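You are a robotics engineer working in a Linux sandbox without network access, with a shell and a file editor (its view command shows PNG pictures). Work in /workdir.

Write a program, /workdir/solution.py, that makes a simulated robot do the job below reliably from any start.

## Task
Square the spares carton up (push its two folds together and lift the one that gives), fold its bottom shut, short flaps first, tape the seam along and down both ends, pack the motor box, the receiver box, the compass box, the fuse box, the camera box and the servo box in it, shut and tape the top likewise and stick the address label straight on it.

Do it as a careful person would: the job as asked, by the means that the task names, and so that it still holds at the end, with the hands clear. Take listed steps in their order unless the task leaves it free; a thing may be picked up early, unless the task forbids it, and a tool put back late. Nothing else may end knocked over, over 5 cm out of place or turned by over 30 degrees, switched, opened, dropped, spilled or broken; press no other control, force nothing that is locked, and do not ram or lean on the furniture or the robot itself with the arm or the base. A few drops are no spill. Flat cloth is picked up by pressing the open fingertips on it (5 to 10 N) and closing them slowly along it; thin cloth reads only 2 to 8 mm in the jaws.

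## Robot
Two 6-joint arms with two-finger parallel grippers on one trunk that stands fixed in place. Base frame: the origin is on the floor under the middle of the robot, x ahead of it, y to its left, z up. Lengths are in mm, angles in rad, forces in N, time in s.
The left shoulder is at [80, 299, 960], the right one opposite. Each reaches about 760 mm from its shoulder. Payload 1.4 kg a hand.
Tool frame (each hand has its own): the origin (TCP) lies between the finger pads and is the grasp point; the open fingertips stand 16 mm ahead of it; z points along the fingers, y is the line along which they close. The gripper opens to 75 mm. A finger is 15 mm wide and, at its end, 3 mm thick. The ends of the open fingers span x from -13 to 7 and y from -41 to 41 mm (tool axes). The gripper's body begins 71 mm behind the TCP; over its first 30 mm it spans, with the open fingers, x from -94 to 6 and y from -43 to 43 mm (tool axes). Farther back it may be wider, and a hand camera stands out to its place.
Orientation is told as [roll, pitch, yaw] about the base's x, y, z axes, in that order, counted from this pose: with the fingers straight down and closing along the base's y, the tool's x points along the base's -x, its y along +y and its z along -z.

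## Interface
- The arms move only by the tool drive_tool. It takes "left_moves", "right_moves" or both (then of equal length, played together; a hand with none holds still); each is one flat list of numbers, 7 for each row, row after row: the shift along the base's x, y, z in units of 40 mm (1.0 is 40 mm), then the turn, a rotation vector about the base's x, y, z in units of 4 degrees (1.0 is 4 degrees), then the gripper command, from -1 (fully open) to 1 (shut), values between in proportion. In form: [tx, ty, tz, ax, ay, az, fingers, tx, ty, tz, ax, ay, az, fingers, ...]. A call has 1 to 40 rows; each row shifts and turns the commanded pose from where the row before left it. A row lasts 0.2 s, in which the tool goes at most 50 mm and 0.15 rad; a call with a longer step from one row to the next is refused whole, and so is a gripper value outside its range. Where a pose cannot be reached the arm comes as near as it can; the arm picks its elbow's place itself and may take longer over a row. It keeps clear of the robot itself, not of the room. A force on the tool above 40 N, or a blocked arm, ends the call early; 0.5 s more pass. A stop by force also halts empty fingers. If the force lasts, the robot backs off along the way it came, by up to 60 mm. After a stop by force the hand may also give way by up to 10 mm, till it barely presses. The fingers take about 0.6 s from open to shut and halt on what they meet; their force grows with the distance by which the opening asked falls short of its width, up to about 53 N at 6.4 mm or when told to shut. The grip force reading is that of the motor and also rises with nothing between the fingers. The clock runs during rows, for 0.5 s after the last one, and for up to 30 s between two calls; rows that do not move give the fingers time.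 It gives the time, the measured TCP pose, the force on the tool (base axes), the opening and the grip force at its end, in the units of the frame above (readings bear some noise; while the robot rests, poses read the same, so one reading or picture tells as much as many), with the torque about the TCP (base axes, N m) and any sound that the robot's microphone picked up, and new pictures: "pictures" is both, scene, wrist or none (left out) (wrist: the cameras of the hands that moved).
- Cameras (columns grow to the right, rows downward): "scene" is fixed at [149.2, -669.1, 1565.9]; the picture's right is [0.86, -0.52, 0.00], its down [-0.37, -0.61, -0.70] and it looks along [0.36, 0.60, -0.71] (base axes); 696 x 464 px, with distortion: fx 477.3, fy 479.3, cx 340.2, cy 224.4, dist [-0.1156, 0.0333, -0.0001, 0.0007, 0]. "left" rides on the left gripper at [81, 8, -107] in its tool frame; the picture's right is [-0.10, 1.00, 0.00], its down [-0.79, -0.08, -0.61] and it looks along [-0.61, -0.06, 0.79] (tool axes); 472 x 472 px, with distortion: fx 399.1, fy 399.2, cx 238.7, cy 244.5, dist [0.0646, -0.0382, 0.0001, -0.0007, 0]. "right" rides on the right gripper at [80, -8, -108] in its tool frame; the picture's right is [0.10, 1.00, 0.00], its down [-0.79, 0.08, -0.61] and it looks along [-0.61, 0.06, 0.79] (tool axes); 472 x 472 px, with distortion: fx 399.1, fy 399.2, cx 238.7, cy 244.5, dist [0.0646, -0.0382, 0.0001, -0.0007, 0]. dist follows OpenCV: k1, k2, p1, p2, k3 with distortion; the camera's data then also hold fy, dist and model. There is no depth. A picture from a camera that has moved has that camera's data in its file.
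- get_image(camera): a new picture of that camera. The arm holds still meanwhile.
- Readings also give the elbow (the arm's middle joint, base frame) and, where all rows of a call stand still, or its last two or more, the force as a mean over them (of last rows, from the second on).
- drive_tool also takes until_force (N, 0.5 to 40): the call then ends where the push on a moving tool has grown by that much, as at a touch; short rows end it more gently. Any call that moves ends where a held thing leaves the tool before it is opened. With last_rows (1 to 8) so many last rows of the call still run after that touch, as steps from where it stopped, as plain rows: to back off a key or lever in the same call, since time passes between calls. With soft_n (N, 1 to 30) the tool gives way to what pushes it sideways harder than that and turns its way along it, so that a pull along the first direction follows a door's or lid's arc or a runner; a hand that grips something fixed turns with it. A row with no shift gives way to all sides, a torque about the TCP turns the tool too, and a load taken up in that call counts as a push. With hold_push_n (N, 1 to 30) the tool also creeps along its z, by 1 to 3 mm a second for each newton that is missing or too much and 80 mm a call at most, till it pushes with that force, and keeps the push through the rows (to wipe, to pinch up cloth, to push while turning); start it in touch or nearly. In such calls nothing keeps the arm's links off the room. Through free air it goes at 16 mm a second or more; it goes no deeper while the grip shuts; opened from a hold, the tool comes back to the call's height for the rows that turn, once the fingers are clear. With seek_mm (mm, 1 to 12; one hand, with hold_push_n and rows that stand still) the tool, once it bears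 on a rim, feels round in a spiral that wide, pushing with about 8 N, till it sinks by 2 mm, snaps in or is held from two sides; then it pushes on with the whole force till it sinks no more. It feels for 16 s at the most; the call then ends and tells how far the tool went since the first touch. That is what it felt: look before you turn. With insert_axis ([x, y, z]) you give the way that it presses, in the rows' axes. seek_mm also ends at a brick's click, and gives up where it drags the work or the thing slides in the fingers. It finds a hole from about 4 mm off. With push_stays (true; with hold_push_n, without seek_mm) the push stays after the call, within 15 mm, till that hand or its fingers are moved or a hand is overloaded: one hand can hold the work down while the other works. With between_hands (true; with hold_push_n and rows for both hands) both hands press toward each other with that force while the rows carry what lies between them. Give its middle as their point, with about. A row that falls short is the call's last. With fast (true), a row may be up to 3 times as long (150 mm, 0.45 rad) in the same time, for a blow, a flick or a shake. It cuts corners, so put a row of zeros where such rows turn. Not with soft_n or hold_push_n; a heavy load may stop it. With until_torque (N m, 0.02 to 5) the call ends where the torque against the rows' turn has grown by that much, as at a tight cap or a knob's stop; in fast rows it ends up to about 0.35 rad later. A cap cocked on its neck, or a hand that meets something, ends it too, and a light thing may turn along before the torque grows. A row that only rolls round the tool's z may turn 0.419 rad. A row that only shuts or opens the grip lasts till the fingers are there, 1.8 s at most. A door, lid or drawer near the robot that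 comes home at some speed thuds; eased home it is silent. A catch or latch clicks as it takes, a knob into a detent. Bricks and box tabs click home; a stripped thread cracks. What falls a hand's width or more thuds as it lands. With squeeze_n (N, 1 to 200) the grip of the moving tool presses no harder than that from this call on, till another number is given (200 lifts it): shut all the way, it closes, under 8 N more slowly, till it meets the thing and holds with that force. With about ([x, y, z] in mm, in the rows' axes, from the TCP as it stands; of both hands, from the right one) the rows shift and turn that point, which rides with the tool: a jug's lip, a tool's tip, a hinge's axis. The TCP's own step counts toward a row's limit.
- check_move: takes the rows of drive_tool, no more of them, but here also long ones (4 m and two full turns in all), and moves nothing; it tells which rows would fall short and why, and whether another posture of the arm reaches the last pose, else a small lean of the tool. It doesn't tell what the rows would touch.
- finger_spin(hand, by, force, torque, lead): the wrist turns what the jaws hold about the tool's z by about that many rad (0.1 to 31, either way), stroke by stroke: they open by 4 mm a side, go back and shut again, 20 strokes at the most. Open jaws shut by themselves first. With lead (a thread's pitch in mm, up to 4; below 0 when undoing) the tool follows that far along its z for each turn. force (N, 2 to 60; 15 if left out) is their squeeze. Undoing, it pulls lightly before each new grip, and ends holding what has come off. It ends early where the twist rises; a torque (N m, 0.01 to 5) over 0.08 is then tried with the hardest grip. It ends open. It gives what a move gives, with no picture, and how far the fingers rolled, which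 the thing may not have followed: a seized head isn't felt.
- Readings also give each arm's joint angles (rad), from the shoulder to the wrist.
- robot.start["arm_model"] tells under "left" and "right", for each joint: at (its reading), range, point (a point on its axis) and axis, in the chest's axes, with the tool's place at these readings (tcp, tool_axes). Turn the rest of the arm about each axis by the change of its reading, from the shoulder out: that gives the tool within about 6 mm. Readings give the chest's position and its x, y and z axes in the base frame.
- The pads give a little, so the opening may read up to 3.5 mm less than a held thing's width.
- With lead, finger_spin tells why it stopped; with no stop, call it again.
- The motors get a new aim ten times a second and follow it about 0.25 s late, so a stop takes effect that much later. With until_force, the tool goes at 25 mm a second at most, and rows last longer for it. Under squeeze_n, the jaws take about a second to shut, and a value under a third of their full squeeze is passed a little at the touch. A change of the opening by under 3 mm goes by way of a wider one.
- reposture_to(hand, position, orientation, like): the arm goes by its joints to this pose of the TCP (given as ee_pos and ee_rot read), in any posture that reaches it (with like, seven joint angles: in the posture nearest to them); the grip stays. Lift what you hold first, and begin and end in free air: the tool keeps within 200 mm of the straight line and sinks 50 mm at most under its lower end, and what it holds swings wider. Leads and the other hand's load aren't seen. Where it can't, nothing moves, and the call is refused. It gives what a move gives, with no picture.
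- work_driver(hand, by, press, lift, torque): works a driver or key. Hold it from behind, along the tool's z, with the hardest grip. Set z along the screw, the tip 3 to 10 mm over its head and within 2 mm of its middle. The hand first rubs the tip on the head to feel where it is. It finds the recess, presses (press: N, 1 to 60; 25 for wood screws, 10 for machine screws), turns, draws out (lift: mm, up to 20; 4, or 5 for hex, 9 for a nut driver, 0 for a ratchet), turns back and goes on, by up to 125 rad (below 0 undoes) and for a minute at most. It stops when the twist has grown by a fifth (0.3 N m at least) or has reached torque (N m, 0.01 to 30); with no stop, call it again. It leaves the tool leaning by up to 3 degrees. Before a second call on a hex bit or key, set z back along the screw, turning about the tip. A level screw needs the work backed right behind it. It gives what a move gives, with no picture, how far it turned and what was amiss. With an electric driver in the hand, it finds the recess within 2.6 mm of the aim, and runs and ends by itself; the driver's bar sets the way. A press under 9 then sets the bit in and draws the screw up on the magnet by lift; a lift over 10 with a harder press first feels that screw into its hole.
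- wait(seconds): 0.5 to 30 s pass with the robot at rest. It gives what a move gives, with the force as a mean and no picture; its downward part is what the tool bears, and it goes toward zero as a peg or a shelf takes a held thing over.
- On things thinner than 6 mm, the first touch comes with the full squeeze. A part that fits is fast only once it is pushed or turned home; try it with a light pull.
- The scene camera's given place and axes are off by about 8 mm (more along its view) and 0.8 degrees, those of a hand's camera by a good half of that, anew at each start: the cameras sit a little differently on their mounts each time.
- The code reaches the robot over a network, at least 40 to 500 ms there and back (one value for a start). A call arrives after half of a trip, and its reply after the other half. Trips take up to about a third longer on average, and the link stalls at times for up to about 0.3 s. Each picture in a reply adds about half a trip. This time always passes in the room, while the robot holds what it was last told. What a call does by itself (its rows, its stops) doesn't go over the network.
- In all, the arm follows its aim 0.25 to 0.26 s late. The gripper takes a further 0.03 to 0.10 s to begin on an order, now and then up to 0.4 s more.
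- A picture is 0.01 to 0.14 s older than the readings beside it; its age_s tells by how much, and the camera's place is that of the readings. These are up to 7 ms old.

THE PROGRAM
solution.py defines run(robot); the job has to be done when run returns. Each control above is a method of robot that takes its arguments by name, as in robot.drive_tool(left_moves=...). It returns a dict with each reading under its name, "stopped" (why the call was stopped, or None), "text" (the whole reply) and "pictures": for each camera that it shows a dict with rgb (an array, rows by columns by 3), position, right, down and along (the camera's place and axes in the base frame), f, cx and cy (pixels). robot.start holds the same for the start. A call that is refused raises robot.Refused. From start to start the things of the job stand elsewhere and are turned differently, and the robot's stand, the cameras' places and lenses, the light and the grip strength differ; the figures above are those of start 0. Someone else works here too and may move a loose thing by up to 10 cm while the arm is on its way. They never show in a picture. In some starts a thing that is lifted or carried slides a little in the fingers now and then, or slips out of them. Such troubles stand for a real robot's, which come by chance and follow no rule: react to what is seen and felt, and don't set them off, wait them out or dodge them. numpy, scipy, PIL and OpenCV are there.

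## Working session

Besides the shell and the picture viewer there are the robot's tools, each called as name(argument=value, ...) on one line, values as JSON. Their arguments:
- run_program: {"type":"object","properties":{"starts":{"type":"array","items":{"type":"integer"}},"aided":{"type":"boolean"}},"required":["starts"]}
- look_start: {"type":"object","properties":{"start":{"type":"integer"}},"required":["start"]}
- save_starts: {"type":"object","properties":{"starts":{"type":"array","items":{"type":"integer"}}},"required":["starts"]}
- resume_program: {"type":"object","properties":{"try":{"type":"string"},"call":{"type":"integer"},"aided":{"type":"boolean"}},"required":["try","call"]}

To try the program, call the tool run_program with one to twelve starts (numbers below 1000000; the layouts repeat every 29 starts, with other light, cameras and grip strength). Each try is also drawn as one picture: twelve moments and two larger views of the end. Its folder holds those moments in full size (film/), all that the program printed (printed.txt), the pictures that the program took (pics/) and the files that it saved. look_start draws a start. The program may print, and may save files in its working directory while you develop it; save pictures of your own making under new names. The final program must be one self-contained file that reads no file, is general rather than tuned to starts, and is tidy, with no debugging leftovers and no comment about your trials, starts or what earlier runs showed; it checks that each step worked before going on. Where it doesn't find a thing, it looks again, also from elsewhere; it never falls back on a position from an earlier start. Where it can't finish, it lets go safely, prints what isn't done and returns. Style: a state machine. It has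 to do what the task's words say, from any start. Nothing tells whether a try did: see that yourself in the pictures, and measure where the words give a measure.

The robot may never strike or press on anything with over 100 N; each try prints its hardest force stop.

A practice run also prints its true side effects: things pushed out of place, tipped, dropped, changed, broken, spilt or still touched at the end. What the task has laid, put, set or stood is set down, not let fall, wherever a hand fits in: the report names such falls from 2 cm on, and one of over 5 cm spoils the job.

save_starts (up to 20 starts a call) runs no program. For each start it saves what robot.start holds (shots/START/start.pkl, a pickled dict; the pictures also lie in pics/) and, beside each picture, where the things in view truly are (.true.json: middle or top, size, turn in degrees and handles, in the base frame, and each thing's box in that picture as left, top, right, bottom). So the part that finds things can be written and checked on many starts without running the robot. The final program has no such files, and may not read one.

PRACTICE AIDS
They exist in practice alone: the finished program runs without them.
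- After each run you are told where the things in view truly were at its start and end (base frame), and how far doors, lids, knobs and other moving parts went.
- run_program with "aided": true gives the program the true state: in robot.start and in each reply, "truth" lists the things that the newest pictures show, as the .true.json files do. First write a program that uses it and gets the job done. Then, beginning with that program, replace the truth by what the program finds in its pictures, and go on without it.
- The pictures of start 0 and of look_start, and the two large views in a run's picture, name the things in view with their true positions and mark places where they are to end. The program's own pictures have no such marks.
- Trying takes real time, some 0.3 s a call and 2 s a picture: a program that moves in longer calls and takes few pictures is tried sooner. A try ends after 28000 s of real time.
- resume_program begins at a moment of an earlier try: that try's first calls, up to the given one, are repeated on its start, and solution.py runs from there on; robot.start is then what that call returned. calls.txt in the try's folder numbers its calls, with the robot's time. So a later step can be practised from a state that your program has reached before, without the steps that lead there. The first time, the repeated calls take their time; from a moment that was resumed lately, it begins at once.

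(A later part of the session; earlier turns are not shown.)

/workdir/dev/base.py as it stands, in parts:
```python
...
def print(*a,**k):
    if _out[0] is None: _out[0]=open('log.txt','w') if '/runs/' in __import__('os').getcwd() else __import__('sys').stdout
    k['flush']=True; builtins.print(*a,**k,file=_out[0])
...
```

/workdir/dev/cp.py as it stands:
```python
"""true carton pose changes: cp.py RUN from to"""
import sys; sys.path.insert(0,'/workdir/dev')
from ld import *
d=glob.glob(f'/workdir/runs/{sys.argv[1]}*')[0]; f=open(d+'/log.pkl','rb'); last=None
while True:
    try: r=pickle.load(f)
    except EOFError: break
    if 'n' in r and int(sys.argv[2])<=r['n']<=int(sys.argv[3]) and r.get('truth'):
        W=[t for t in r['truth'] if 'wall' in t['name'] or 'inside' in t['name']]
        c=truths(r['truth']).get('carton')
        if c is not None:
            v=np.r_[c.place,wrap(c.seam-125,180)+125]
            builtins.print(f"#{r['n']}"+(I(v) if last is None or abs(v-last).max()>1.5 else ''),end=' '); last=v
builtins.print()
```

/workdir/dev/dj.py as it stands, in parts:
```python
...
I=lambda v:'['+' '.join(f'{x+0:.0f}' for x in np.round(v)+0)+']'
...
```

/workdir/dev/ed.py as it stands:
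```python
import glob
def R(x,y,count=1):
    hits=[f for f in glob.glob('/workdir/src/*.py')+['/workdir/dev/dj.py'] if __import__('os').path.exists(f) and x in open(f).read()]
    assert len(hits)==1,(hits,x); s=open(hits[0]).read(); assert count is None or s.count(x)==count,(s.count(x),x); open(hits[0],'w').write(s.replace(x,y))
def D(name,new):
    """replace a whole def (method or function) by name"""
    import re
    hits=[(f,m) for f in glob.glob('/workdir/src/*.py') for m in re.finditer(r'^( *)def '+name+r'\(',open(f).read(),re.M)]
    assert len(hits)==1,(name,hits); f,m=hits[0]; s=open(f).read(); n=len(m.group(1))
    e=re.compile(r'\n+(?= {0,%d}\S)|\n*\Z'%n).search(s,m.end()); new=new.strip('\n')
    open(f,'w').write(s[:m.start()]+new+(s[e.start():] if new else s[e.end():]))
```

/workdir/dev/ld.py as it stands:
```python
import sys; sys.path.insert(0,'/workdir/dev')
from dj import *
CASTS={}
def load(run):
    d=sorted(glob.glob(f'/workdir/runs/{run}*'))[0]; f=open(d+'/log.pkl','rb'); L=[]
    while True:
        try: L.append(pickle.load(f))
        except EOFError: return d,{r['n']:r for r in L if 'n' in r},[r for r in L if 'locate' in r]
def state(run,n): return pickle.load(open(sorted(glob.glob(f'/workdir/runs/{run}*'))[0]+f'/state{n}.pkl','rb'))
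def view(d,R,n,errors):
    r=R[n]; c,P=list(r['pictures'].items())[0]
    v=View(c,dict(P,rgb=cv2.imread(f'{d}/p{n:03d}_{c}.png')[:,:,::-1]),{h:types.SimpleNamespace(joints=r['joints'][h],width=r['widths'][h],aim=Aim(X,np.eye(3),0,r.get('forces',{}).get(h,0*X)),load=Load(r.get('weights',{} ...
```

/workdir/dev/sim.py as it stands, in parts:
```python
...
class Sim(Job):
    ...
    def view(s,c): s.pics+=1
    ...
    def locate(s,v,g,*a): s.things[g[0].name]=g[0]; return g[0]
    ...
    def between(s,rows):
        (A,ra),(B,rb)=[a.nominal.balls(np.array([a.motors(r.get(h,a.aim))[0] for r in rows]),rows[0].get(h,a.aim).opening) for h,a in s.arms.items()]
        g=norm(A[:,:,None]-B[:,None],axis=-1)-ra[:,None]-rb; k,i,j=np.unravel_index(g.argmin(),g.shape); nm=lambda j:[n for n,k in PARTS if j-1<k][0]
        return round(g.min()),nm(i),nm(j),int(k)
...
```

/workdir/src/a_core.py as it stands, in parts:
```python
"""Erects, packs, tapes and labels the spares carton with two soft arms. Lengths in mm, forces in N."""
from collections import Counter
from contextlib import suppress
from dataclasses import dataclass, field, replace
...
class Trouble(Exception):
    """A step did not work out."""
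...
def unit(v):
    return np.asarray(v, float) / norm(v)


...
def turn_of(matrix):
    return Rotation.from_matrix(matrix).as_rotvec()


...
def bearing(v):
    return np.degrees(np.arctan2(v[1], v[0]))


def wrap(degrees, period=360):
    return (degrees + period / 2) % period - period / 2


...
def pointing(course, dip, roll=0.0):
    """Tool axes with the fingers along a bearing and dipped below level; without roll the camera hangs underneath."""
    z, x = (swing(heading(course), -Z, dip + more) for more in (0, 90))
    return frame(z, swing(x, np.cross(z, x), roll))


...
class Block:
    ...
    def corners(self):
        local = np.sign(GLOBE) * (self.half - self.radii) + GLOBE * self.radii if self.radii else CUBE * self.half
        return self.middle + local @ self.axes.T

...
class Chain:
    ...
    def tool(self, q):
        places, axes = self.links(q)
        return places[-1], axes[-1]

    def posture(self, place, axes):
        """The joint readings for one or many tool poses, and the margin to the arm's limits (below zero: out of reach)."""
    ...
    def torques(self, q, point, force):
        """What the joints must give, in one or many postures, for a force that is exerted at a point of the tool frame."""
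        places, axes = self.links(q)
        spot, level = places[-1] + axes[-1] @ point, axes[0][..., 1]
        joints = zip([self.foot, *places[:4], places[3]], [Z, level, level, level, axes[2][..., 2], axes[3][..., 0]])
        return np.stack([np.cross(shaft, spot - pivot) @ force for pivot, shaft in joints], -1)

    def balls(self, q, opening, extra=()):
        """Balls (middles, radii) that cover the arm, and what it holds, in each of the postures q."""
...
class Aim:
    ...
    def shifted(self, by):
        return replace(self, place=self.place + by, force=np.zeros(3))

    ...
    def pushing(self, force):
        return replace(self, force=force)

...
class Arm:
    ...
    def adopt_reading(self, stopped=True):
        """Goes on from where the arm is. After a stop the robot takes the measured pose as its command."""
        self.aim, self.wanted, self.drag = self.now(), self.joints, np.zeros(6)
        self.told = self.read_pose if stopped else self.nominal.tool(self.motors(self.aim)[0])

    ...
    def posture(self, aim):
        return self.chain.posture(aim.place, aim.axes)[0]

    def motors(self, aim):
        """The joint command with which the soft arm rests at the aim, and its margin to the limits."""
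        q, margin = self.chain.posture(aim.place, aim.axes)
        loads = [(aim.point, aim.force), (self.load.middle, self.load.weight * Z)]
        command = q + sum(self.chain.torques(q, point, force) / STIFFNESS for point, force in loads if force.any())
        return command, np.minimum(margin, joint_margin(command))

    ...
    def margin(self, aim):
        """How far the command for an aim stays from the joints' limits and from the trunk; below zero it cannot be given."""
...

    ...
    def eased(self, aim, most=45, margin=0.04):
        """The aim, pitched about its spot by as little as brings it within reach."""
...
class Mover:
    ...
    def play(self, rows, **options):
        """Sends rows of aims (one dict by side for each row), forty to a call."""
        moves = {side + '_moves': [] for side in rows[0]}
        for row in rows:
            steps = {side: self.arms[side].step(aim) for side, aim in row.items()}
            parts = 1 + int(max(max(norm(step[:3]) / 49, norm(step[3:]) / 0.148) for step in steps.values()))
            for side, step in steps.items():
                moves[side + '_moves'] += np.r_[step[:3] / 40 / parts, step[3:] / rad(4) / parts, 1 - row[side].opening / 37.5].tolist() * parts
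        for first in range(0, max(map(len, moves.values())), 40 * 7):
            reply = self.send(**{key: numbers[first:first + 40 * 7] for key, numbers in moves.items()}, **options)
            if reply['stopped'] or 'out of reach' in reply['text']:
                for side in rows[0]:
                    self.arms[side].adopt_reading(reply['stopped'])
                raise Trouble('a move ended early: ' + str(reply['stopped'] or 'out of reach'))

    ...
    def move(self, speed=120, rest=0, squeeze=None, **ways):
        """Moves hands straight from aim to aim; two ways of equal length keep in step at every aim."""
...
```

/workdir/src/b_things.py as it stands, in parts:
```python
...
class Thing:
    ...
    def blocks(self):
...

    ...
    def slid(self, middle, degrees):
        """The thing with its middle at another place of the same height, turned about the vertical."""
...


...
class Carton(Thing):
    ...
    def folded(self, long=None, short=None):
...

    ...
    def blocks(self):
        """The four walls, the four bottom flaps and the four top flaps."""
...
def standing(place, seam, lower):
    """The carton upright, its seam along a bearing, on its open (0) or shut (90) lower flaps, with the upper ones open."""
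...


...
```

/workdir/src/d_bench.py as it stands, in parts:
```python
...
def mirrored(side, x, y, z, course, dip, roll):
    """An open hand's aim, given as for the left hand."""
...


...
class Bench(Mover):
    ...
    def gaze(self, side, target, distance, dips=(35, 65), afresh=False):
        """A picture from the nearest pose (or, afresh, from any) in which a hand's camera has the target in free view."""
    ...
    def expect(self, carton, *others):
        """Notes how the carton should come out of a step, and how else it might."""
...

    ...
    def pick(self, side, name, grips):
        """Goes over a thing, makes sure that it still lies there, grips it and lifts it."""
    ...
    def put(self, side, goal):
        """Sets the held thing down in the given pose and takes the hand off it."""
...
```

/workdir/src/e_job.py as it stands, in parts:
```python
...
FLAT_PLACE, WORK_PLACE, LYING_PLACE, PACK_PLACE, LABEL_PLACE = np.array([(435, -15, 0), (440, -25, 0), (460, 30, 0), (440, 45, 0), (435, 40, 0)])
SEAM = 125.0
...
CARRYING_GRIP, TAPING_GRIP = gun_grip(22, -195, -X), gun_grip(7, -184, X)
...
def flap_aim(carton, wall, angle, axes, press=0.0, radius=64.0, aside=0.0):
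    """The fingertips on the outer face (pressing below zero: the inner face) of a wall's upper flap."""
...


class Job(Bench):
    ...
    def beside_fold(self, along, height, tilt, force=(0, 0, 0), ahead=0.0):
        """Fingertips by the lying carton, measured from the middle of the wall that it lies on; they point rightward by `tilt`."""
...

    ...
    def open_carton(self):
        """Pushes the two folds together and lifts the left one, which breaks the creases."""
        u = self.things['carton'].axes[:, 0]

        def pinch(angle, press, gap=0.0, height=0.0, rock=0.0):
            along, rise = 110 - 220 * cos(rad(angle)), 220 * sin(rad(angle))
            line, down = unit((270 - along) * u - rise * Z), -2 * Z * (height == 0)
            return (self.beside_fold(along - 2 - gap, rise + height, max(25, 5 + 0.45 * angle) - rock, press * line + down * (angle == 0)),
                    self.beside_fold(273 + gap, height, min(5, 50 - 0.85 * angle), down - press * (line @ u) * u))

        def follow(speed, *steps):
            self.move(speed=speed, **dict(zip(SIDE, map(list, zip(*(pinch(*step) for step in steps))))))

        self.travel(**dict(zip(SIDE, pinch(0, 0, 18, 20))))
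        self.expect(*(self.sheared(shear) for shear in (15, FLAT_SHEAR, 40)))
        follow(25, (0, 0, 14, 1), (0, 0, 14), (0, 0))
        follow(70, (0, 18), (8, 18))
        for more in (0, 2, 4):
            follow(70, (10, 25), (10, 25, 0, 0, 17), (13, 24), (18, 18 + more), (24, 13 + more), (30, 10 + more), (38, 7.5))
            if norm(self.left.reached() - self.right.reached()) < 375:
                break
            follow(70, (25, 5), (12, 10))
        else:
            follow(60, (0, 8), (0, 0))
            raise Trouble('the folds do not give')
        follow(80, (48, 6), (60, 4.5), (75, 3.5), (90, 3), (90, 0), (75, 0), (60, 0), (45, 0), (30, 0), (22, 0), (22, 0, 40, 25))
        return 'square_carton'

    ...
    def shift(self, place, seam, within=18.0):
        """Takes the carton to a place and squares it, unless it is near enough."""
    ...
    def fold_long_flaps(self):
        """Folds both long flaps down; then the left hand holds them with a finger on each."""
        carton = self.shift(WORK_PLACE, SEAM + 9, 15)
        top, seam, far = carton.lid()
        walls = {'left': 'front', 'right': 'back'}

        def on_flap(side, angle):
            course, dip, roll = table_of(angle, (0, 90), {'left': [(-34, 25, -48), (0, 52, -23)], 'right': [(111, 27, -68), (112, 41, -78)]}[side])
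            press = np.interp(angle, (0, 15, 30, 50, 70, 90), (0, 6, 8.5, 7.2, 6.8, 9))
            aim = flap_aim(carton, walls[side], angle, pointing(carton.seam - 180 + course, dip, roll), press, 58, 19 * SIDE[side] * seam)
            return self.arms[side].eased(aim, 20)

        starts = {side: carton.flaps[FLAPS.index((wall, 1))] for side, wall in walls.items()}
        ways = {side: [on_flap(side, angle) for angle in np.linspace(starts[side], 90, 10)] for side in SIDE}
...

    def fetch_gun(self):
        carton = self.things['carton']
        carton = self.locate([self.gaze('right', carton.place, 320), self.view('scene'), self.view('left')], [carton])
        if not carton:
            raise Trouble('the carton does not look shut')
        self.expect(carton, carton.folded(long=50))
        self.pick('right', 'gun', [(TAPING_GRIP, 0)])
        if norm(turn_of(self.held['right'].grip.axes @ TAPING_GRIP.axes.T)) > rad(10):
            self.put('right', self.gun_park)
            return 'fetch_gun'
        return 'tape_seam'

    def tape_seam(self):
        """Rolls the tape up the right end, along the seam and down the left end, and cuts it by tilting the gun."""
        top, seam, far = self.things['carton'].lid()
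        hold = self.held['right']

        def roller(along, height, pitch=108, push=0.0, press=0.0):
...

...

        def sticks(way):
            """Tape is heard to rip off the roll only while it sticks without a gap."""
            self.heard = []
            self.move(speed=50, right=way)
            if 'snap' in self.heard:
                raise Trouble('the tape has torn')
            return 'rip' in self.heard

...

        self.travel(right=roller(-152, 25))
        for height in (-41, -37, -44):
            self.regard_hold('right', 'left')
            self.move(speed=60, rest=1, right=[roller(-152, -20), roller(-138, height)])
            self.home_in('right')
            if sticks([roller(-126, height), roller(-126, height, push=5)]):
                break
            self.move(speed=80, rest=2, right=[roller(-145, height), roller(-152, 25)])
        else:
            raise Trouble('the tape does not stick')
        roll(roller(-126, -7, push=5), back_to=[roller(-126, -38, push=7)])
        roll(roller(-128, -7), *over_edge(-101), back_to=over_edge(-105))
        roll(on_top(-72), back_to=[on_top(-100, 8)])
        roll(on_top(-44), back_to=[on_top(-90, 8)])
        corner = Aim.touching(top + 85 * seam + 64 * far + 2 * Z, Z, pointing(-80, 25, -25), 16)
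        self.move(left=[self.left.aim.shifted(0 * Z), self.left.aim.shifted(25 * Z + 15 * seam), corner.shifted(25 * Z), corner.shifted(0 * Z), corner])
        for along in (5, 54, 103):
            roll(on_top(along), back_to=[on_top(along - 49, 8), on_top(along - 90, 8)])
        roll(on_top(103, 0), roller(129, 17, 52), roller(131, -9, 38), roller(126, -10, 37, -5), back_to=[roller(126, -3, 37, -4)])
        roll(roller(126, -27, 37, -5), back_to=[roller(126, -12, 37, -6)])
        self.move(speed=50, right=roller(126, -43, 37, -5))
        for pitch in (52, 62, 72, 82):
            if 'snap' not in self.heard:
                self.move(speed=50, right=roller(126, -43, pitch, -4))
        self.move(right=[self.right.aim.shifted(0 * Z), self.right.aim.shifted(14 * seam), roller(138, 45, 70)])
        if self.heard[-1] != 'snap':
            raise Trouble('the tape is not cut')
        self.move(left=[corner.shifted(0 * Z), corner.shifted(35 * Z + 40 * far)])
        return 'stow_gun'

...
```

```bash
cd /workdir && f(){ dev/ll $1 $2 $3 ${4:-150} | sed -E 's/ (lb|rb|lt|rt)=-?[0-9]+//g'; }; f 052_start56 158 204; grep -n "stopped in" runs/052_start56/log.txt | cut -c1-260; f 052_start35 487 520; f 052_start35 594 650 | grep -v "^ #6[01]"
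```

```text
--- 052_start56
== fetch_gun #158 t=318
 see160 carton[436 -19 871] D142 sh90 fl[1 1 -2 0 90 92 91 92] d[1 0 0]-0 true sh91 fl[. . . . 90 95 90 96] sup0.98/166
 see164 gun[409 -521 769] y17 d[-1 -2 0]+0 sup0.91/161
 #165 R[557 -527 767] e[-1 0 -2] F[0 0 -1] w75 
 #166 R[556 -526 765] e[-2 1 -4] F[-1 1 1] w22 
 #167 R[560 -529 922] e[4 -1 3] F[-2 1 -1] w22 
 hold#169 gun [-2 -2 -4] [0 -1 0] d[0 1 2] sup0.96/136
== tape_seam #170 t=338
 hold#174 gun [-6 2 4] [-1 4 0] d[1 3 1] sup0.86/176
 #175 R[545 -105 878] e[0 -1 -3] F[2 0 1] w22 
 #176 R[544 -104 879] e[-1 1 -1] F[0 1 0] w22 
 #177 R[545 -104 880] e[0 1 0] F[0 0 0] w22 
 #178 R[533 -94 885] e[-3 3 5] F[6 -3 1] w22 !! heard: rip
 #179 R[531 -95 918] e[-4 3 3] F[3 -3 1] w22 !! heard: rip
 #180 R[514 -84 934] e[-1 -2 -2] F[0 0 7] w22 !! heard: rip
 #181 R[499 -67 934] e[6 -3 -1] F[2 -1 6] w22 !! heard: rip
 #182 R[478 -50 934] e[7 -3 -2] F[2 0 7] w22 !! heard: rip
 #183 L[412 85 919] e[3 2 -5] F[1 -1 14] 
 #184 R[435 -20 933] e[2 -4 -2] F[0 1 6] w22 !! heard: rip
 #185 R[393 7 932] e[-1 -7 -4] F[1 0 6] w22 !! heard: rip, rip
 #186 R[356 35 932] e[0 -9 -3] F[1 0 5] w22 !! heard: rip, rip
 #187 R[353 35 934] e[16 -24 22] F[0 0 2] w22 !! heard: rip
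!! TROUBLE the roller is off its way
 #191 R[221 114 1207] e[-1 1 9] F[0 0 0] w22 !! heard: snap
 #192 R[222 111 1202] e[0 -2 4] F[0 0 -1] w22 
 #193 R[222 111 1204] e[0 -2 6] F[1 0 1] w22 
 #194 L[394 191 1002] e[3 -4 7] F[0 -1 0] w8 
 #195 L[392 194 996] e[1 -1 1] F[-1 0 0] w8 
 #196 L[392 194 995] e[1 -1 1] F[1 0 0] w8 
 hold#199 gun [4 -2 -4] [0 -2 0] d[2 1 3] sup0.94/142
 #200 R[560 -528 775] e[2 -1 8] F[-1 0 8] w22 
 #201 R[559 -528 773] e[0 -1 6] F[0 -1 6] w22 
 #202 R[559 -533 771] e[1 -6 4] F[0 0 0] w45 !! stopped in row 1 (right hand): the force on the tool passed its limit at 40 N (the readings are 
97:  #202 R[559 -533 771] e[1 -6 4] F[0 0 0] w45 lb=96 th=88 !! stopped in row 1 (right hand): the force on the tool passed its limit at 40 N (the readings are from after the stop); the commanded pose is now the measured one
--- 052_start35
== fetch_gun #487 t=1109
 see489 carton[440 -26 793] D134 sh88 fl[89 90 90 90 92 92 92 92] d[0 0 1]-0 true sh88 fl[. 90 90 90 90 94 90 96] sup0.91/173
 see493 gun[291 -448 769] y56 d[-1 -2 0]+0 sup0.95/152
 #494 R[408 -357 766] e[-3 1 -3] F[0 0 1] w75 
 #495 R[409 -357 766] e[-1 1 -3] F[0 0 1] w22 
 #496 R[411 -360 923] e[1 1 4] F[0 1 -1] w22 
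 hold#498 gun [-1 0 -8] [0 -1 0] d[0 -1 6] sup0.92/118
== tape_seam #499 t=1134
 hold#503 gun [-3 2 10] [-1 3 -1] d[3 2 0] sup0.86/175
 #504 R[534 -125 803] e[-2 0 1] F[0 -1 0] w22 
 #505 R[536 -125 802] e[0 0 -1] F[-2 0 1] w22 
 #506 R[525 -116 800] e[-3 1 -3] F[5 -4 1] w22 !! heard: rip
 #507 R[526 -115 835] e[-1 2 -1] F[4 -3 0] w22 !! heard: rip
 #508 R[508 -100 853] e[-2 -2 -4] F[-1 1 7] w22 !! heard: rip
 #509 R[496 -80 854] e[7 -2 -4] F[0 -2 7] w22 !! heard: rip
 #510 R[477 -63 854] e[7 -5 -4] F[1 -1 7] w22 !! heard: rip
 #511 L[432 92 839] e[6 12 -7] F[1 1 13] w13 
 #512 R[441 -28 854] e[5 -5 -3] F[2 1 6] w22 !! heard: rip
 #513 R[406 9 854] e[4 -4 -4] F[2 0 6] w22 !! heard: rip, rip
 #514 R[370 41 854] e[3 -6 -3] F[0 -1 6] w22 !! heard: rip, rip
 #515 R[367 22 836] e[15 -41 2] F[-2 -1 1] w22 
 #516 R[367 21 839] e[15 -43 5] F[-1 1 2] w22 
!! TROUBLE the tape does not stick
 #520 R[193 73 1099] e[5 1 -7] F[0 0 0] w22 !! right hand : row 13 (row 13: the arm would meet the robot's body; short by 8.0 mm and 0.0 rad) he
--- 052_start35
== stow_gun #594 t=1360
 hold#597 gun [2 -2 -7] [0 -2 0] d[1 1 4] sup0.94/130
== turn_for_label #602 t=1378
 see604 carton[432 -29 793] D131 sh88 fl[88 90 90 90 89 92 89 93] d[0 0 0]+0 true sh88 fl[. . . . 90 94 90 95] sup0.90/268
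 see617 carton[429 44 793] D90 sh88 fl[88 90 90 90 90 92 85 93] d[0 0 1]-0 true sh88 fl[. . . . 90 94 90 95] sup0.95/223
== return_gun #621 t=1423
 see623 NONE gun[291 -449 769] y56 sup0.68/176
 see625 gun[289 -449 769] y56 d[-2 0 0]+0 sup0.80/164
 see628 gun[290 -450 769] y56 d[-2 -1 0]-0 sup0.84/184
 hold#633 gun [-6 -2 -4] [0 0 0] d[1 5 3] sup1.00/65
 hold#636 gun [5 -1 -2] [0 2 0] d[1 2 5] sup1.00/50
 #639 R[553 -296 780] e[8 0 13] F[0 0 0] w75 !! right hand : row 1 (row 1: the arm can't take that pose from this posture; short by 0.0 mm
!! TROUBLE a move ended early: out of reach
== return_gun #650 t=1475
```

```bash
cd /workdir && python3 dev/cp.py 052_start35 499 521; python3 dev/cp.py 052_start56 170 192; python3 dev/cp.py 052_start55 183 206; cat dev/gh2.py | head -30; grep -A12 "^== tape_seam" runs/052_start38/log.txt >/dev/null; for s in 37 38 41 42 45 46 47 53; do grep -B0 -A7 -E "L\[.*F\[-?[0-9]+ -?[0-9]+ (1[0-9]|9)\] w(0|[0-9]|1[0-9]) " runs/052_start$s/log.txt | grep -E "R\[" | grep -v "L\[" | sed -E 's/ w22.*heard://; s/ w22.*//; s/^ *#[0-9]+ R\[[^]]*\] //' | awk '{printf "%s; ",$0} END{print ""}' | cut -c1-420; done
```

```text
#499[443 -25 792 135] #500 #501 #502 #503 #504 #505 #506 #507 #508 #509 #510 #511 #512[439 -29 792 137] #513 #514 #515[464 -54 792 136] #516 #517 #518 #519 #520 #521 
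#170[437 -22 871 142] #171 #172 #173 #174 #175 #176 #177 #178 #179 #180 #181 #182 #183 #184 #185 #186 #187[445 -22 871 146] #188 #189 #190 #191 #192 
#183[451 -18 871 148] #184 #185 #186 #187 #188 #189 #190 #191 #192 #193 #194 #195 #196[450 -20 871 148] #197 #198 #199 #200[467 -13 871 156] #201 #202 #203 #204 #205 #206 
import sys; sys.path.insert(0,'dev')
from gh import *
C=pickle.load(open('/tmp/gh.pkl','rb'))
def zoom(v,g,H=440,r=None):
    im=np.clip(v.rgb*140*(.6+.4*v.open[...,None]),0,255).astype(np.uint8)[:,:,::-1].copy()
    B=g.blocks; a,b,sh,P,N,ow=v.outline(B); px=v.pixels(P); o=np.zeros(2); k=H/im.shape[0]
    if r:
        o=np.clip(v.pixels(g.at(-70,35,0))-r,0,vec(*v.size)-2*r).astype(int); im=im[o[1]:o[1]+2*r,o[0]:o[0]+2*r]; k=H/(2*r)
    im=cv2.resize(im,(H,H),interpolation=cv2.INTER_CUBIC)
    for i in set(ow):
        m=v.edges(B[i].tint,px[ow==i],N[ow==i],3)
        for p,e in zip(px[ow==i],m): cv2.circle(im,((p-o+.5)*k-.5).round().astype(int),2,(0,255,0) if abs(e)<2 else (255,0,255),-1)
    return im
def shape(hub=35.5,hz=25.5,roll=53,rw=25,nose=12.3,nw=24,cx=-104,cy=59):
    SHAPES['gun'] = [block((-229, 33, 1), (130, 22, 32.5), 'red', (6, 6, 6)), block((cx, cy, hz), (2*hub, 2*hub, 1), 'red', (hub, hub, 0)),
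                 block((cx, cy, 0), (2*roll, 2*roll, 2*rw), 'tape', (roll, roll, 0)), block((0, 0, 0), (2*nose, 2*nose, 2*nw), 'tape', (nose, nose, 0)),
                 Block(vec(-34, 39, 0), about(2, rad(27.5)), vec(0.2, 50, nw), 'tape'),
                 block((2, 20, 0), (16, 18, 44)), block((0, 0, 26), (24, 24, 2))]
def fresh(t): return replace(t)
e[-2 1 0] F[1 1 -1] w0 lb=100 rb=96 th=89 ; e[-3 1 -2] F[0 0 0] w75 lb=100 rb=96 th=89 ; e[2 -6 -2] F[1 0 6] rip; e[1 -8 -2] F[0 0 5] rip, rip; e[0 -9 -2] F[1 0 5] rip, rip; e[5 -11 4] F[-4 3 1] rip; e[4 -11 5] F[-3 4 1] rip; e[4 -11 6] F[-3 2 2]; e[6 -8 7] F[-4 2 1] rip, snap; e[1 1 4] F[1 0 0] w0 lt=98 rt=98 th=89 ; e[-3 3 0] F[0 0 0] w75 lt=98 rt=98 th=89 ; e[2 -4 -3] F[1 0 7] rip; e[1 -6 -2] F[1 1 7] rip, rip; e[
e[0 0 1] F[1 1 -1] w0 lb=95 rb=95 th=88 ; e[-2 1 -2] F[0 0 0] w75 lb=95 rb=95 th=88 ; e[5 -5 -2] F[3 0 7] rip, rip; e[1 -9 -2] F[-1 -1 5] rip, rip; e[3 -10 -2] F[0 -1 6] rip; e[7 -9 5] F[-4 3 2] rip; e[6 -9 8] F[-4 3 2]; e[6 -10 5] F[-2 2 2] rip; e[7 -10 5] F[-2 5 2]; e[5 -2 4] F[2 1 0] w0 lt=94 rt=94 th=88 ; e[-2 1 -1] F[1 0 0] w75 lt=94 rt=94 th=88 ; e[2 -3 -1] F[1 0 8] rip; e[2 -5 -1] F[1 0 6] rip, rip; e[1 -5 -1]
e[3 0 0] F[1 2 0] w0 lb=95 rb=96 th=88 ; e[-3 2 -3] F[0 0 0] w75 lb=95 th=88 ; e[3 -6 -3] F[-1 -2 5] rip, rip; e[2 -6 -3] F[0 -1 5] rip, rip; e[2 -8 -3] F[0 -1 7] rip, rip; e[6 -13 3] F[-4 1 1] rip; e[6 -12 6] F[-4 2 1] rip; e[6 -11 5] F[-3 2 1]; e[7 -8 6] F[-3 2 0] rip, snap; e[2 -4 -1] F[2 0 6] rip; e[0 -5 -2] F[0 -1 6] rip, rip; e[1 -5 -2] F[0 -2 5] rip, rip; e[2 -4 4] F[-4 3 1] rip; e[1 -4 4] F[-4 4 3] rip; e[1 -
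e[0 4 3] F[2 0 0] w0 lb=95 rb=95 th=88 ; e[-2 2 -3] F[-1 0 0] w75 lb=95 rb=95 th=88 ; e[4 -6 -3] F[3 1 6] rip; e[2 -5 -3] F[1 -3 5] rip, rip; e[4 -7 -3] F[0 0 7] rip, rip; e[4 -9 2] F[-3 5 1] rip; e[4 -7 2] F[-5 2 1] rip; e[4 -8 1] F[-4 3 1] rip; e[5 -5 2] F[-5 4 1] snap; e[4 -2 -2] F[2 0 6] rip; e[3 -4 -2] F[0 -1 5] rip, rip; e[1 -4 -3] F[0 -2 7] rip, rip; e[2 -2 0] F[-3 4 1] rip; e[2 -3 1] F[-4 4 2] rip; e[2 -3 1] 
e[5 -4 -2] F[3 -1 5] rip; e[3 -5 -1] F[2 0 7] rip, rip; e[3 -5 -1] F[2 0 6] rip, rip; e[6 -13 3] F[-3 5 1] rip; e[6 -12 3] F[-3 2 1]; e[6 -12 3] F[-4 2 1] rip; e[6 -11 3] F[-4 3 1]; e[1 -4 1] F[0 2 0] w0 lt=109 rt=172 th=88 ; e[5 -9 -6] F[-4 -1 1] w0 lt=109 rt=134 th=88 ; e[0 -1 2] F[-1 0 0] w8 lt=63 rt=95 th=88 ; e[1 1 4] F[-1 0 0] w8 lt=63 rt=95 th=88 ; e[1 -10 -5] F[-1 2 1] w0 lt=109 rt=172 th=88 ; e[1 -10 -12] F[
e[4 -5 -3] F[2 0 6] rip, rip; e[3 -6 -4] F[1 0 6] rip, rip; e[1 -8 -5] F[0 0 7] rip; e[6 -11 4] F[-4 2 0] rip; e[7 -11 5] F[-3 3 2] rip; e[7 -10 3] F[-3 3 1] rip; e[7 -7 4] F[-2 3 -1] snap; e[5 -3 -2] F[1 0 6] rip, rip; e[4 -6 -3] F[1 0 6] rip, rip; e[4 -7 -2] F[0 -1 6] rip, rip; e[2 -6 -2] F[-4 3 2] rip, rip; e[2 -6 0] F[-4 4 2] rip; e[2 -5 0] F[-3 3 2] rip; e[2 -3 2] F[-4 3 1] snap; 
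e[2 0 1] F[2 0 0] w0 lb=95 rb=95 th=88 ; e[-3 3 -1] F[0 0 1] w75 lb=95 rb=95 th=88 ; e[5 -8 -2] F[1 0 7] rip; e[2 -8 -1] F[3 2 6] rip, rip; e[3 -9 -1] F[1 -1 6] rip; e[3 -12 3] F[-3 3 1] rip; e[4 -11 5] F[-3 3 2] rip; e[4 -10 5] F[-4 2 2] rip; e[4 -8 6] F[-4 3 0] snap; e[1 2 -1] F[0 1 -1] w0 lt=94 rt=94 th=88 ; e[-1 3 -2] F[0 -1 0] w75 lt=94 rt=94 th=88 ; e[6 -5 -2] F[1 0 6] rip; e[4 -7 -1] F[0 0 7] rip, rip; e[4 -8 
e[1 1 0] F[0 1 0] w0 lb=95 rb=96 th=88 ; e[-4 4 -2] F[-1 0 0] w75 lb=95 rb=96 th=88 ; e[7 -4 1] F[1 0 5] rip; e[5 -6 1] F[2 1 6] rip, rip; e[4 -7 0] F[1 -1 6] rip; e[6 -7 5] F[-3 3 1] rip; e[6 -6 8] F[-4 4 2] rip; e[6 -6 7] F[-4 6 0]; e[6 -4 8] F[-2 4 1] snap; e[0 1 -2] F[2 1 0] w0 lt=94 rt=95 th=88 ; e[-1 1 -1] F[-1 0 1] w75 lt=94 rt=95 th=88 ; e[4 -6 -4] F[1 0 6] rip; e[1 -7 -4] F[2 0 5] rip, rip; e[2 -7 -3] F[0 -1
```

```bash
cd /workdir && cat > /tmp/t2.py <<'E'
import sys,re; sys.path.insert(0,'/workdir/dev')
from ld import *
d,R,_=load('052_start35')
for n in (520,637,638,639,643):
    r=R[n]; builtins.print(n,I(np.degrees(r['joints']['right'])),r['right_ee_pos'],[l for l in r['text'].split('\n') if 'reach' in l],[k for k in r if 'reach' in k or 'short' in k])
E
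python3 /tmp/t2.py; dev/ll 052_start35 156 182 | cut -c1-170; dev/ll 052_start47 137 150; dev/ll 052_start47 195 204;  dev/ll 052_start41 70 100 | grep -A6 open_carton
```

```text
520 [81 25 125 -56 -46 -53] [174.9, 61.6, 1108.8] ["right hand out of reach, approached as far as the arm can: row 13 (row 13: the arm would meet the robot's body; short by 8.0 mm and 0.0 rad)"] ['right hand out of reach, approached as far as the arm can']
637 [0 -9 128 37 3 -10] [359.4, -298.0, 765.5] [] []
638 [0 18 142 -4 3 -10] [358.6, -296.6, 764.5] [] []
639 [0 18 142 -4 3 -9] [359.2, -297.2, 765.5] ["right hand out of reach, approached as far as the arm can: row 1 (row 1: the arm can't take that pose from this posture; short by 0.0 mm and 0.052 rad)"] ['right hand out of reach, approached as far as the arm can']
643 [0 18 142 -3 3 -9] [327.0, -301.9, 885.1] [] []
--- 052_start35
== fetch_gun #156 t=377
 see158 carton[437 -11 871] D146 sh91 fl[1 0 -1 0 90 92 90 92] d[1 -1 0]-0 true sh92 fl[2 . . 0 90 95 90 96] sup0.89/189
 see162 gun[292 -452 769] y58 d[-1 -2 0]+0 sup0.94/158
 #163 R[406 -357 768] e[-3 1 -1] F[0 0 1] w75 lb=96 
 #164 R[408 -358 767] e[-1 0 -2] F[0 -1 1] w22 lb=96 
 #165 R[414 -356 870] e[6 5 -49] F[0 1 5] bb=83 fb=84 lb=96 !! stopped in row 8 (right hand): the held thing left the tool; the commanded pose is now 
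!! TROUBLE a move ended early: stopped in row 8 (right hand): the held thing left the tool; the commanded pose is now the measured one
 #169 R[295 -485 980] e[7 9 9] F[0 1 4] bb=82 fb=83 lb=96 
 #170 R[291 -492 976] e[3 2 5] F[0 0 5] bb=82 fb=83 lb=96 
 #171 R[289 -494 973] e[0 0 2] F[0 0 5] bb=82 fb=83 lb=96 
 #172 L[490 -57 1100] e[58 -46 84] F[-2 1 -2] w57 bb=53 fb=53 lb=96 
 #173 L[442 -16 1023] e[11 -5 7] F[-1 1 -1] w57 bb=53 fb=53 lb=96 
 #174 L[434 -10 1017] e[3 1 1] F[0 -1 1] w57 bb=53 fb=53 lb=96 
 #175 R[281 -503 955] e[-7 -8 -15] F[0 0 0] bb=53 fb=53 lb=96 
 #176 R[281 -504 955] e[-8 -9 -16] F[-1 0 0] w75 bb=53 fb=53 lb=96 
== fold_long_flaps #179 t=426
 see181 carton[451 -27 871] D144 sh92 fl[1 0 -1 0 54 92 53 92] d[0 0 0]-0 true sh92 fl[. . 0 0 53 95 53 96] sup0.93/237
--- 052_start47
== open_carton #137 t=209
 #140 L[432 181 741] e[-1 12 1] F[-1 4 7] R[453 -222 738] e[-1 -7 -2] F[0 -2 2] th=2 
 #141 L[433 161 770] e[-1 -6 -1] F[-1 16 -1] R[456 -211 738] e[2 4 -2] F[2 -19 1] th=2 
 #142 L[435 146 868] e[-1 23 -8] F[-1 12 2] R[455 -215 738] e[1 0 -2] F[2 -6 3] th=2 
 #143 L[432 163 784] e[-2 -1 -2] F[0 10 1] R[455 -214 738] e[1 2 -2] F[0 -12 1] th=2 
 #144 L[434 146 867] e[-2 23 -9] F[-1 12 2] R[455 -215 738] e[1 0 -2] F[1 -4 3] th=2 
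 #145 L[431 164 782] e[-3 -1 -4] F[0 8 0] R[456 -214 738] e[2 2 -2] F[4 -11 2] th=2 
 #146 L[435 147 866] e[-1 24 -9] F[-2 10 3] R[455 -215 738] e[1 0 -2] F[3 -7 2] th=2 
 #147 L[431 163 783] e[-3 -1 -3] F[0 9 1] R[456 -214 738] e[1 2 -2] F[0 -12 0] th=2 
 #148 L[431 170 742] e[-3 1 2] F[0 -1 3] R[455 -219 738] e[1 -3 -2] F[1 0 3] th=2 
!! TROUBLE the folds do not give
--- 052_start47
== open_carton #195 t=315
 #198 L[424 171 741] e[-3 13 1] F[-3 4 4] w1 R[454 -234 738] e[-2 -8 -2] F[-2 -2 2] th=2 
 #199 L[426 150 769] e[0 -5 -2] F[-1 16 -1] R[455 -221 738] e[0 5 -2] F[0 -17 1] th=2 
 #200 L[429 134 867] e[-1 22 -8] F[-1 12 3] R[455 -226 738] e[-1 0 -2] F[1 -6 2] th=2 
 #201 L[424 151 783] e[-3 -2 -2] F[-1 8 1] R[454 -225 737] e[-2 1 -3] F[-2 -10 2] th=2 
 #202 L[430 112 875] e[0 1 0] F[-1 7 4] R[456 -225 738] e[0 1 -2] F[3 -5 4] th=39 
 #203 L[422 182 846] e[-3 0 -2] F[2 -1 -1] R[457 -269 763] e[-2 -3 -2] F[-3 0 0] th=19 
== square_carton #204 t=344
== open_carton #77 t=137
 #80 L[451 191 739] e[-1 10 -1] F[1 4 6] R[424 -211 740] e[-3 -8 0] F[-1 -1 1] th=2 
 #81 L[452 170 769] e[0 -9 -2] F[1 15 -1] R[426 -199 740] e[0 4 0] F[0 -17 1] th=9 
 #82 L[450 134 873] e[1 0 -2] F[-1 7 2] R[425 -202 739] e[-1 1 -1] F[2 -5 3] th=39 
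 #83 L[455 204 845] e[1 -1 -3] F[0 0 -1] R[421 -245 764] e[-3 -2 -1] F[0 0 0] th=21 
== square_carton #84 t=163
 see86 carton[441 -4 773] D86 sh22 fl[0 0 -1 -1 0 0 0 0] d[1 1 0]+0 true sh21 fl[0 0 0 0 . . 0 0] sup1.00/166
```

```bash
cd /workdir && cp -r src src_052 && python3 - <<'E'
import sys; sys.path.insert(0,'dev')
from ed import *
R('''from collections import Counter
''','''import re
from collections import Counter
''')
R('''            if reply['stopped'] or 'out of reach' in reply['text']:
                for side in rows[0]:
                    self.arms[side].adopt_reading(reply['stopped'])
''','''            shortfalls = np.array(re.findall(r'short by ([\\d.]+) mm and ([\\d.]+) rad', reply['text']), float).reshape(-1, 2)
            if reply['stopped'] or (shortfalls.sum(0) > (5, 0.07)).any():
                for side in SIDE if reply['stopped'] else rows[0]:
                    self.arms[side].adopt_reading(reply['stopped'])
''')
# long flaps without a couple
R('''            aim = flap_aim(carton, walls[side], angle, pointing(carton.seam - 180 + course, dip, roll), press, 58, 19 * SIDE[side] * seam)
            return self.arms[side].eased(aim, 20)
''','''            aim = flap_aim(carton, walls[side], angle, pointing(carton.seam - 180 + course, dip, roll), press, 58, 19 * SIDE[side] * seam)
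            toward_middle = (top - aim.spot) * (1, 1, 0) * (aim.force @ far) / ((top - aim.spot) @ far)
            return self.arms[side].eased(aim.pushing(toward_middle + aim.force * Z), 20)
''')
R("self.shift(WORK_PLACE, SEAM + 9, 15)","self.shift(WORK_PLACE, SEAM + 9, 13)")
D('fetch_gun','''
    def fetch_gun(self):
        carton, views = self.things['carton'], [self.view('left')]
        for attempt in range(3):
            views = [self.gaze('right', carton.place, 320, afresh=attempt > 0), *views]
            if self.locate([*views, self.view('scene')], [carton]):
                break
        else:
            raise Trouble('the carton does not look shut')
        self.expect(self.things['carton'], self.things['carton'].folded(long=50))
        self.pick('right', 'gun', [(TAPING_GRIP, 0)])
        if norm(turn_of(self.held['right'].grip.axes @ TAPING_GRIP.axes.T)) > rad(10):
            self.put('right', self.gun_park)
            return 'fetch_gun'
        return 'tape_seam'
''')
R('''            """Tape is heard to rip off the roll only while it sticks without a gap."""
            self.heard = []
            self.move(speed=50, right=way)
''','''            """Tape is heard to rip off the roll only while it sticks without a gap."""
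            self.heard = []
            follow(*way)
''')
R('''        def sticks(way):''','''        def follow(*way, speed=50):
            """The left hand, which holds the carton down, also takes up most of the roller's push."""
            holding = self.left.aim
            self.move(speed=speed, right=list(way), left=[holding.pushing(holding.force * Z - aim.force * (0.6, 0.6, 0)) for aim in way])

        def sticks(way):''')
R("self.move(speed=80, rest=2, right=[roller(-145, height), roller(-152, 25)])","follow(roller(-145, height))\n            self.move(speed=80, rest=2, right=roller(-152, 25))")
R("roller(129, 17, 52), roller(131, -9, 38)","roller(135, 17, 52), roller(136, -9, 38)")
R("self.move(speed=50, right=roller(126, -43, 37, -5))","follow(roller(126, -43, 37, -5))")
R("self.move(speed=50, right=roller(126, -43, pitch, -4))","follow(roller(126, -43, pitch, -4))")
R("self.move(right=[self.right.aim.shifted(0 * Z), self.right.aim.shifted(14 * seam), roller(138, 45, 70)])","follow(self.right.aim.shifted(0 * Z), self.right.aim.shifted(14 * seam), roller(138, 45, 70), speed=120)")
R('''        for more in (0, 2, 4):
            follow(70, (10, 25), (10, 25, 0, 0, 17), (13, 24), (18, 18 + more),''','''        for more in (0, 3, 5):
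            follow(70, (10, 25 + more), (10, 25 + more, 0, 0, 17), (13, 24 + more), (18, 18 + more),''')
E
python3 dev/sim.py 18 9; grep -n "rock\|25" src_051/e_job.py | grep follow; cat > /tmp/t3.py <<'E'
import sys; sys.path.insert(0,'/workdir/dev')
from sim import *
j=Sim(18); j.things=dict(j.lay); c=j.things['carton']; j.things['carton']=c=c.slid(FLAT_PLACE,wrap(-90-bearing(c.axes[:,0])))
u=c.axes[:,0]; self=j
def pinch(angle, press, gap=0.0, height=0.0, rock=0.0):
    along, rise = 110 - 220 * cos(rad(angle)), 220 * sin(rad(angle))
    line, down = unit((270 - along) * u - rise * Z), -2 * Z * (height == 0)
    return (self.beside_fold(along - 2 - gap, rise + height, max(25, 5 + 0.45 * angle) - rock, press * line + down * (angle == 0)),
            self.beside_fold(273 + gap, height, min(5, 50 - 0.85 * angle), down - press * (line @ u) * u))
for p in (25,28,30,33):
  for rock in (0,17):
    r=dict(zip(SIDE,pinch(10,p,0,0,rock))); builtins.print(p,rock,j.between([r]),[(round(float(j.arms[h].margin(r[h])),2),I(j.arms[h].nominal.tool(j.arms[h].motors(r[h])[0])[0]),(j.arms[h].chain.torques(j.arms[h].posture(r[h]),r[h].point,r[h].force)/1000).round(1)) for h in SIDE])
E
python3 /tmp/t3.py
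```

```text
18: t=959 cpu=40 pics=159 clear=5 pack=7 skew=5
  fold_long_flaps:431 arms (1, 'fbase', 'finger', 2)/6
  fold_long_flaps:431 arms (8, 'fbase', 'finger', 2)/6
9: t=920 cpu=36 pics=149 clear=1 pack=9 skew=0
  fold_long_flaps:431 arms (2, 'fbase', 'finger', 1)/6
  fold_long_flaps:431 arms (9, 'fbase', 'finger', 1)/6
238:        follow(25, (0, 0, 14, 1), (0, 0, 14), (0, 0))
241:            follow(70, (10, 25), (10, 25, 0, 0, 17), (13, 24), (18, 18 + more), (24, 13 + more), (30, 10 + more), (38, 7.5))
244:            follow(70, (25, 5), (12, 10))
248:        follow(80, (48, 6), (60, 4.5), (75, 3.5), (90, 3), (90, 0), (75, 0), (60, 0), (45, 0), (30, 0), (22, 0), (22, 0, 40, 25))
25 0 (141, 'tip', 'body', 0) [(0.72, '[420 83 832]', array([-9.3,  0.4, -0.6, -0.8, -3.8, -0.9])), (0.75, '[442 -75 776]', array([ 9.3, -0.6, -2.1, -1.7,  4.4,  1.1]))]
25 17 (116, 'tip', 'finger', 0) [(0.72, '[432 55 827]', array([-9.3, -0.1, -1.7, -1.6, -4.2, -1.1])), (0.75, '[442 -75 776]', array([ 9.3, -0.6, -2.1, -1.7,  4.4,  1.1]))]
28 0 (120, 'tip', 'finger', 0) [(0.68, '[417 73 838]', array([-10.4,   0.4,  -0.7,  -0.9,  -4.3,  -1.1])), (0.75, '[440 -60 782]', array([10.4, -0.8, -2.4, -1.9,  4.9,  1.2]))]
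28 17 (89, 'tip', 'finger', 0) [(0.72, '[430 42 833]', array([-10.4,  -0.1,  -1.9,  -1.8,  -4.7,  -1.2])), (0.75, '[440 -60 782]', array([10.4, -0.8, -2.4, -1.9,  4.9,  1.2]))]
30 0 (104, 'tip', 'finger', 0) [(0.65, '[415 66 842]', array([-11.2,   0.5,  -0.7,  -0.9,  -4.6,  -1.1])), (0.75, '[439 -50 787]', array([11.2, -0.9, -2.6, -2. ,  5.3,  1.3]))]
30 17 (72, 'tip', 'finger', 0) [(0.72, '[428 34 838]', array([-11.2,  -0.1,  -2. ,  -1.9,  -5.1,  -1.3])), (0.75, '[439 -50 787]', array([11.2, -0.9, -2.6, -2. ,  5.3,  1.3]))]
33 0 (83, 'tip', 'finger', 0) [(0.6, '[411 57 849]', array([-12.3,   0.5,  -0.8,  -1. ,  -5. ,  -1.2])), (0.75, '[437 -35 793]', array([12.3, -1.1, -2.9, -2.2,  5.8,  1.4]))]
33 17 (48, 'tip', 'finger', 0) [(0.72, '[424 21 845]', array([-12.3,  -0.2,  -2.2,  -2.1,  -5.6,  -1.4])), (0.75, '[437 -35 793]', array([12.3, -1.1, -2.9, -2.2,  5.8,  1.4]))]
```

```bash
cd /workdir && cat > /tmp/t3.py <<'E'
import sys; sys.path.insert(0,'/workdir/dev')
from sim import *
j=Sim(18); j.things=dict(j.lay); c=j.things['carton']=standing(PACK_PLACE,SEAM,90).folded(short=-58)
P=np.concatenate([b.corners()[::2] for b in c.blocks[:4]+c.blocks[8:]]); eye=vec(149,-669,1566); o=[]
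rng=np.random.default_rng(0); arm=j.right
for v in (rng.uniform((250,200,940,-120,30,-80),(600,500,1080,-30,75,80),(20000,6))/10).round()*10:
    a=mirrored('right',*v); cam=a.place+a.axes@MOUNTS['right'][0]; L=(P-cam)@(a.axes@MOUNTS['right'][1]); px=L[:,:2]/L[:,2:]
    vis=((L[:,2]>0)&(abs(px[:,0])<.55)&(px[:,1]>-.55)&(px[:,1]<-.08)).mean()
    if vis<.7 or arm.margin(a)<.3: continue
    (M,),r=arm.chain.balls(arm.posture(a),75); u=(P-eye)/norm(P-eye,axis=1)[:,None]; d=norm(np.cross((M-eye)[:,None],u),axis=-1); free=(d>r[:,None]+20).all(0).mean()
    o.append((round(vis+free,2),round(vis,2),I(v),round(norm(cam-c.place)),I(np.degrees(arm.posture(a))),round((M[:,2]-r).min())))
for x in sorted(o)[::-1][:8]: builtins.print(x)
E
python3 /tmp/t3.py
```

```text
(np.float64(1.91), np.float64(0.91), '[270 310 960 -50 40 -10]', 567, '[-36 -23 132 66 50 -73]', 949)
(np.float64(1.78), np.float64(0.84), '[250 260 990 -40 40 10]', 550, '[-16 -50 138 58 39 -53]', 949)
(np.float64(1.75), np.float64(0.88), '[260 290 980 -50 40 0]', 565, '[-31 -31 131 69 49 -76]', 961)
(np.float64(1.72), np.float64(0.78), '[250 210 950 -60 40 0]', 496, '[-3 -41 144 49 43 -52]', 944)
(np.float64(1.62), np.float64(0.91), '[320 320 970 -60 40 -10]', 563, '[-30 -6 117 70 50 -80]', 959)
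(np.float64(1.62), np.float64(0.81), '[310 270 970 -60 30 -10]', 516, '[-26 -15 129 60 60 -73]', 939)
(np.float64(1.59), np.float64(0.84), '[300 310 990 -40 40 20]', 569, '[-27 -33 131 56 45 -77]', 961)
(np.float64(1.59), np.float64(0.84), '[250 260 1060 -40 40 30]', 585, '[-13 -47 121 70 37 -70]', 951)
```

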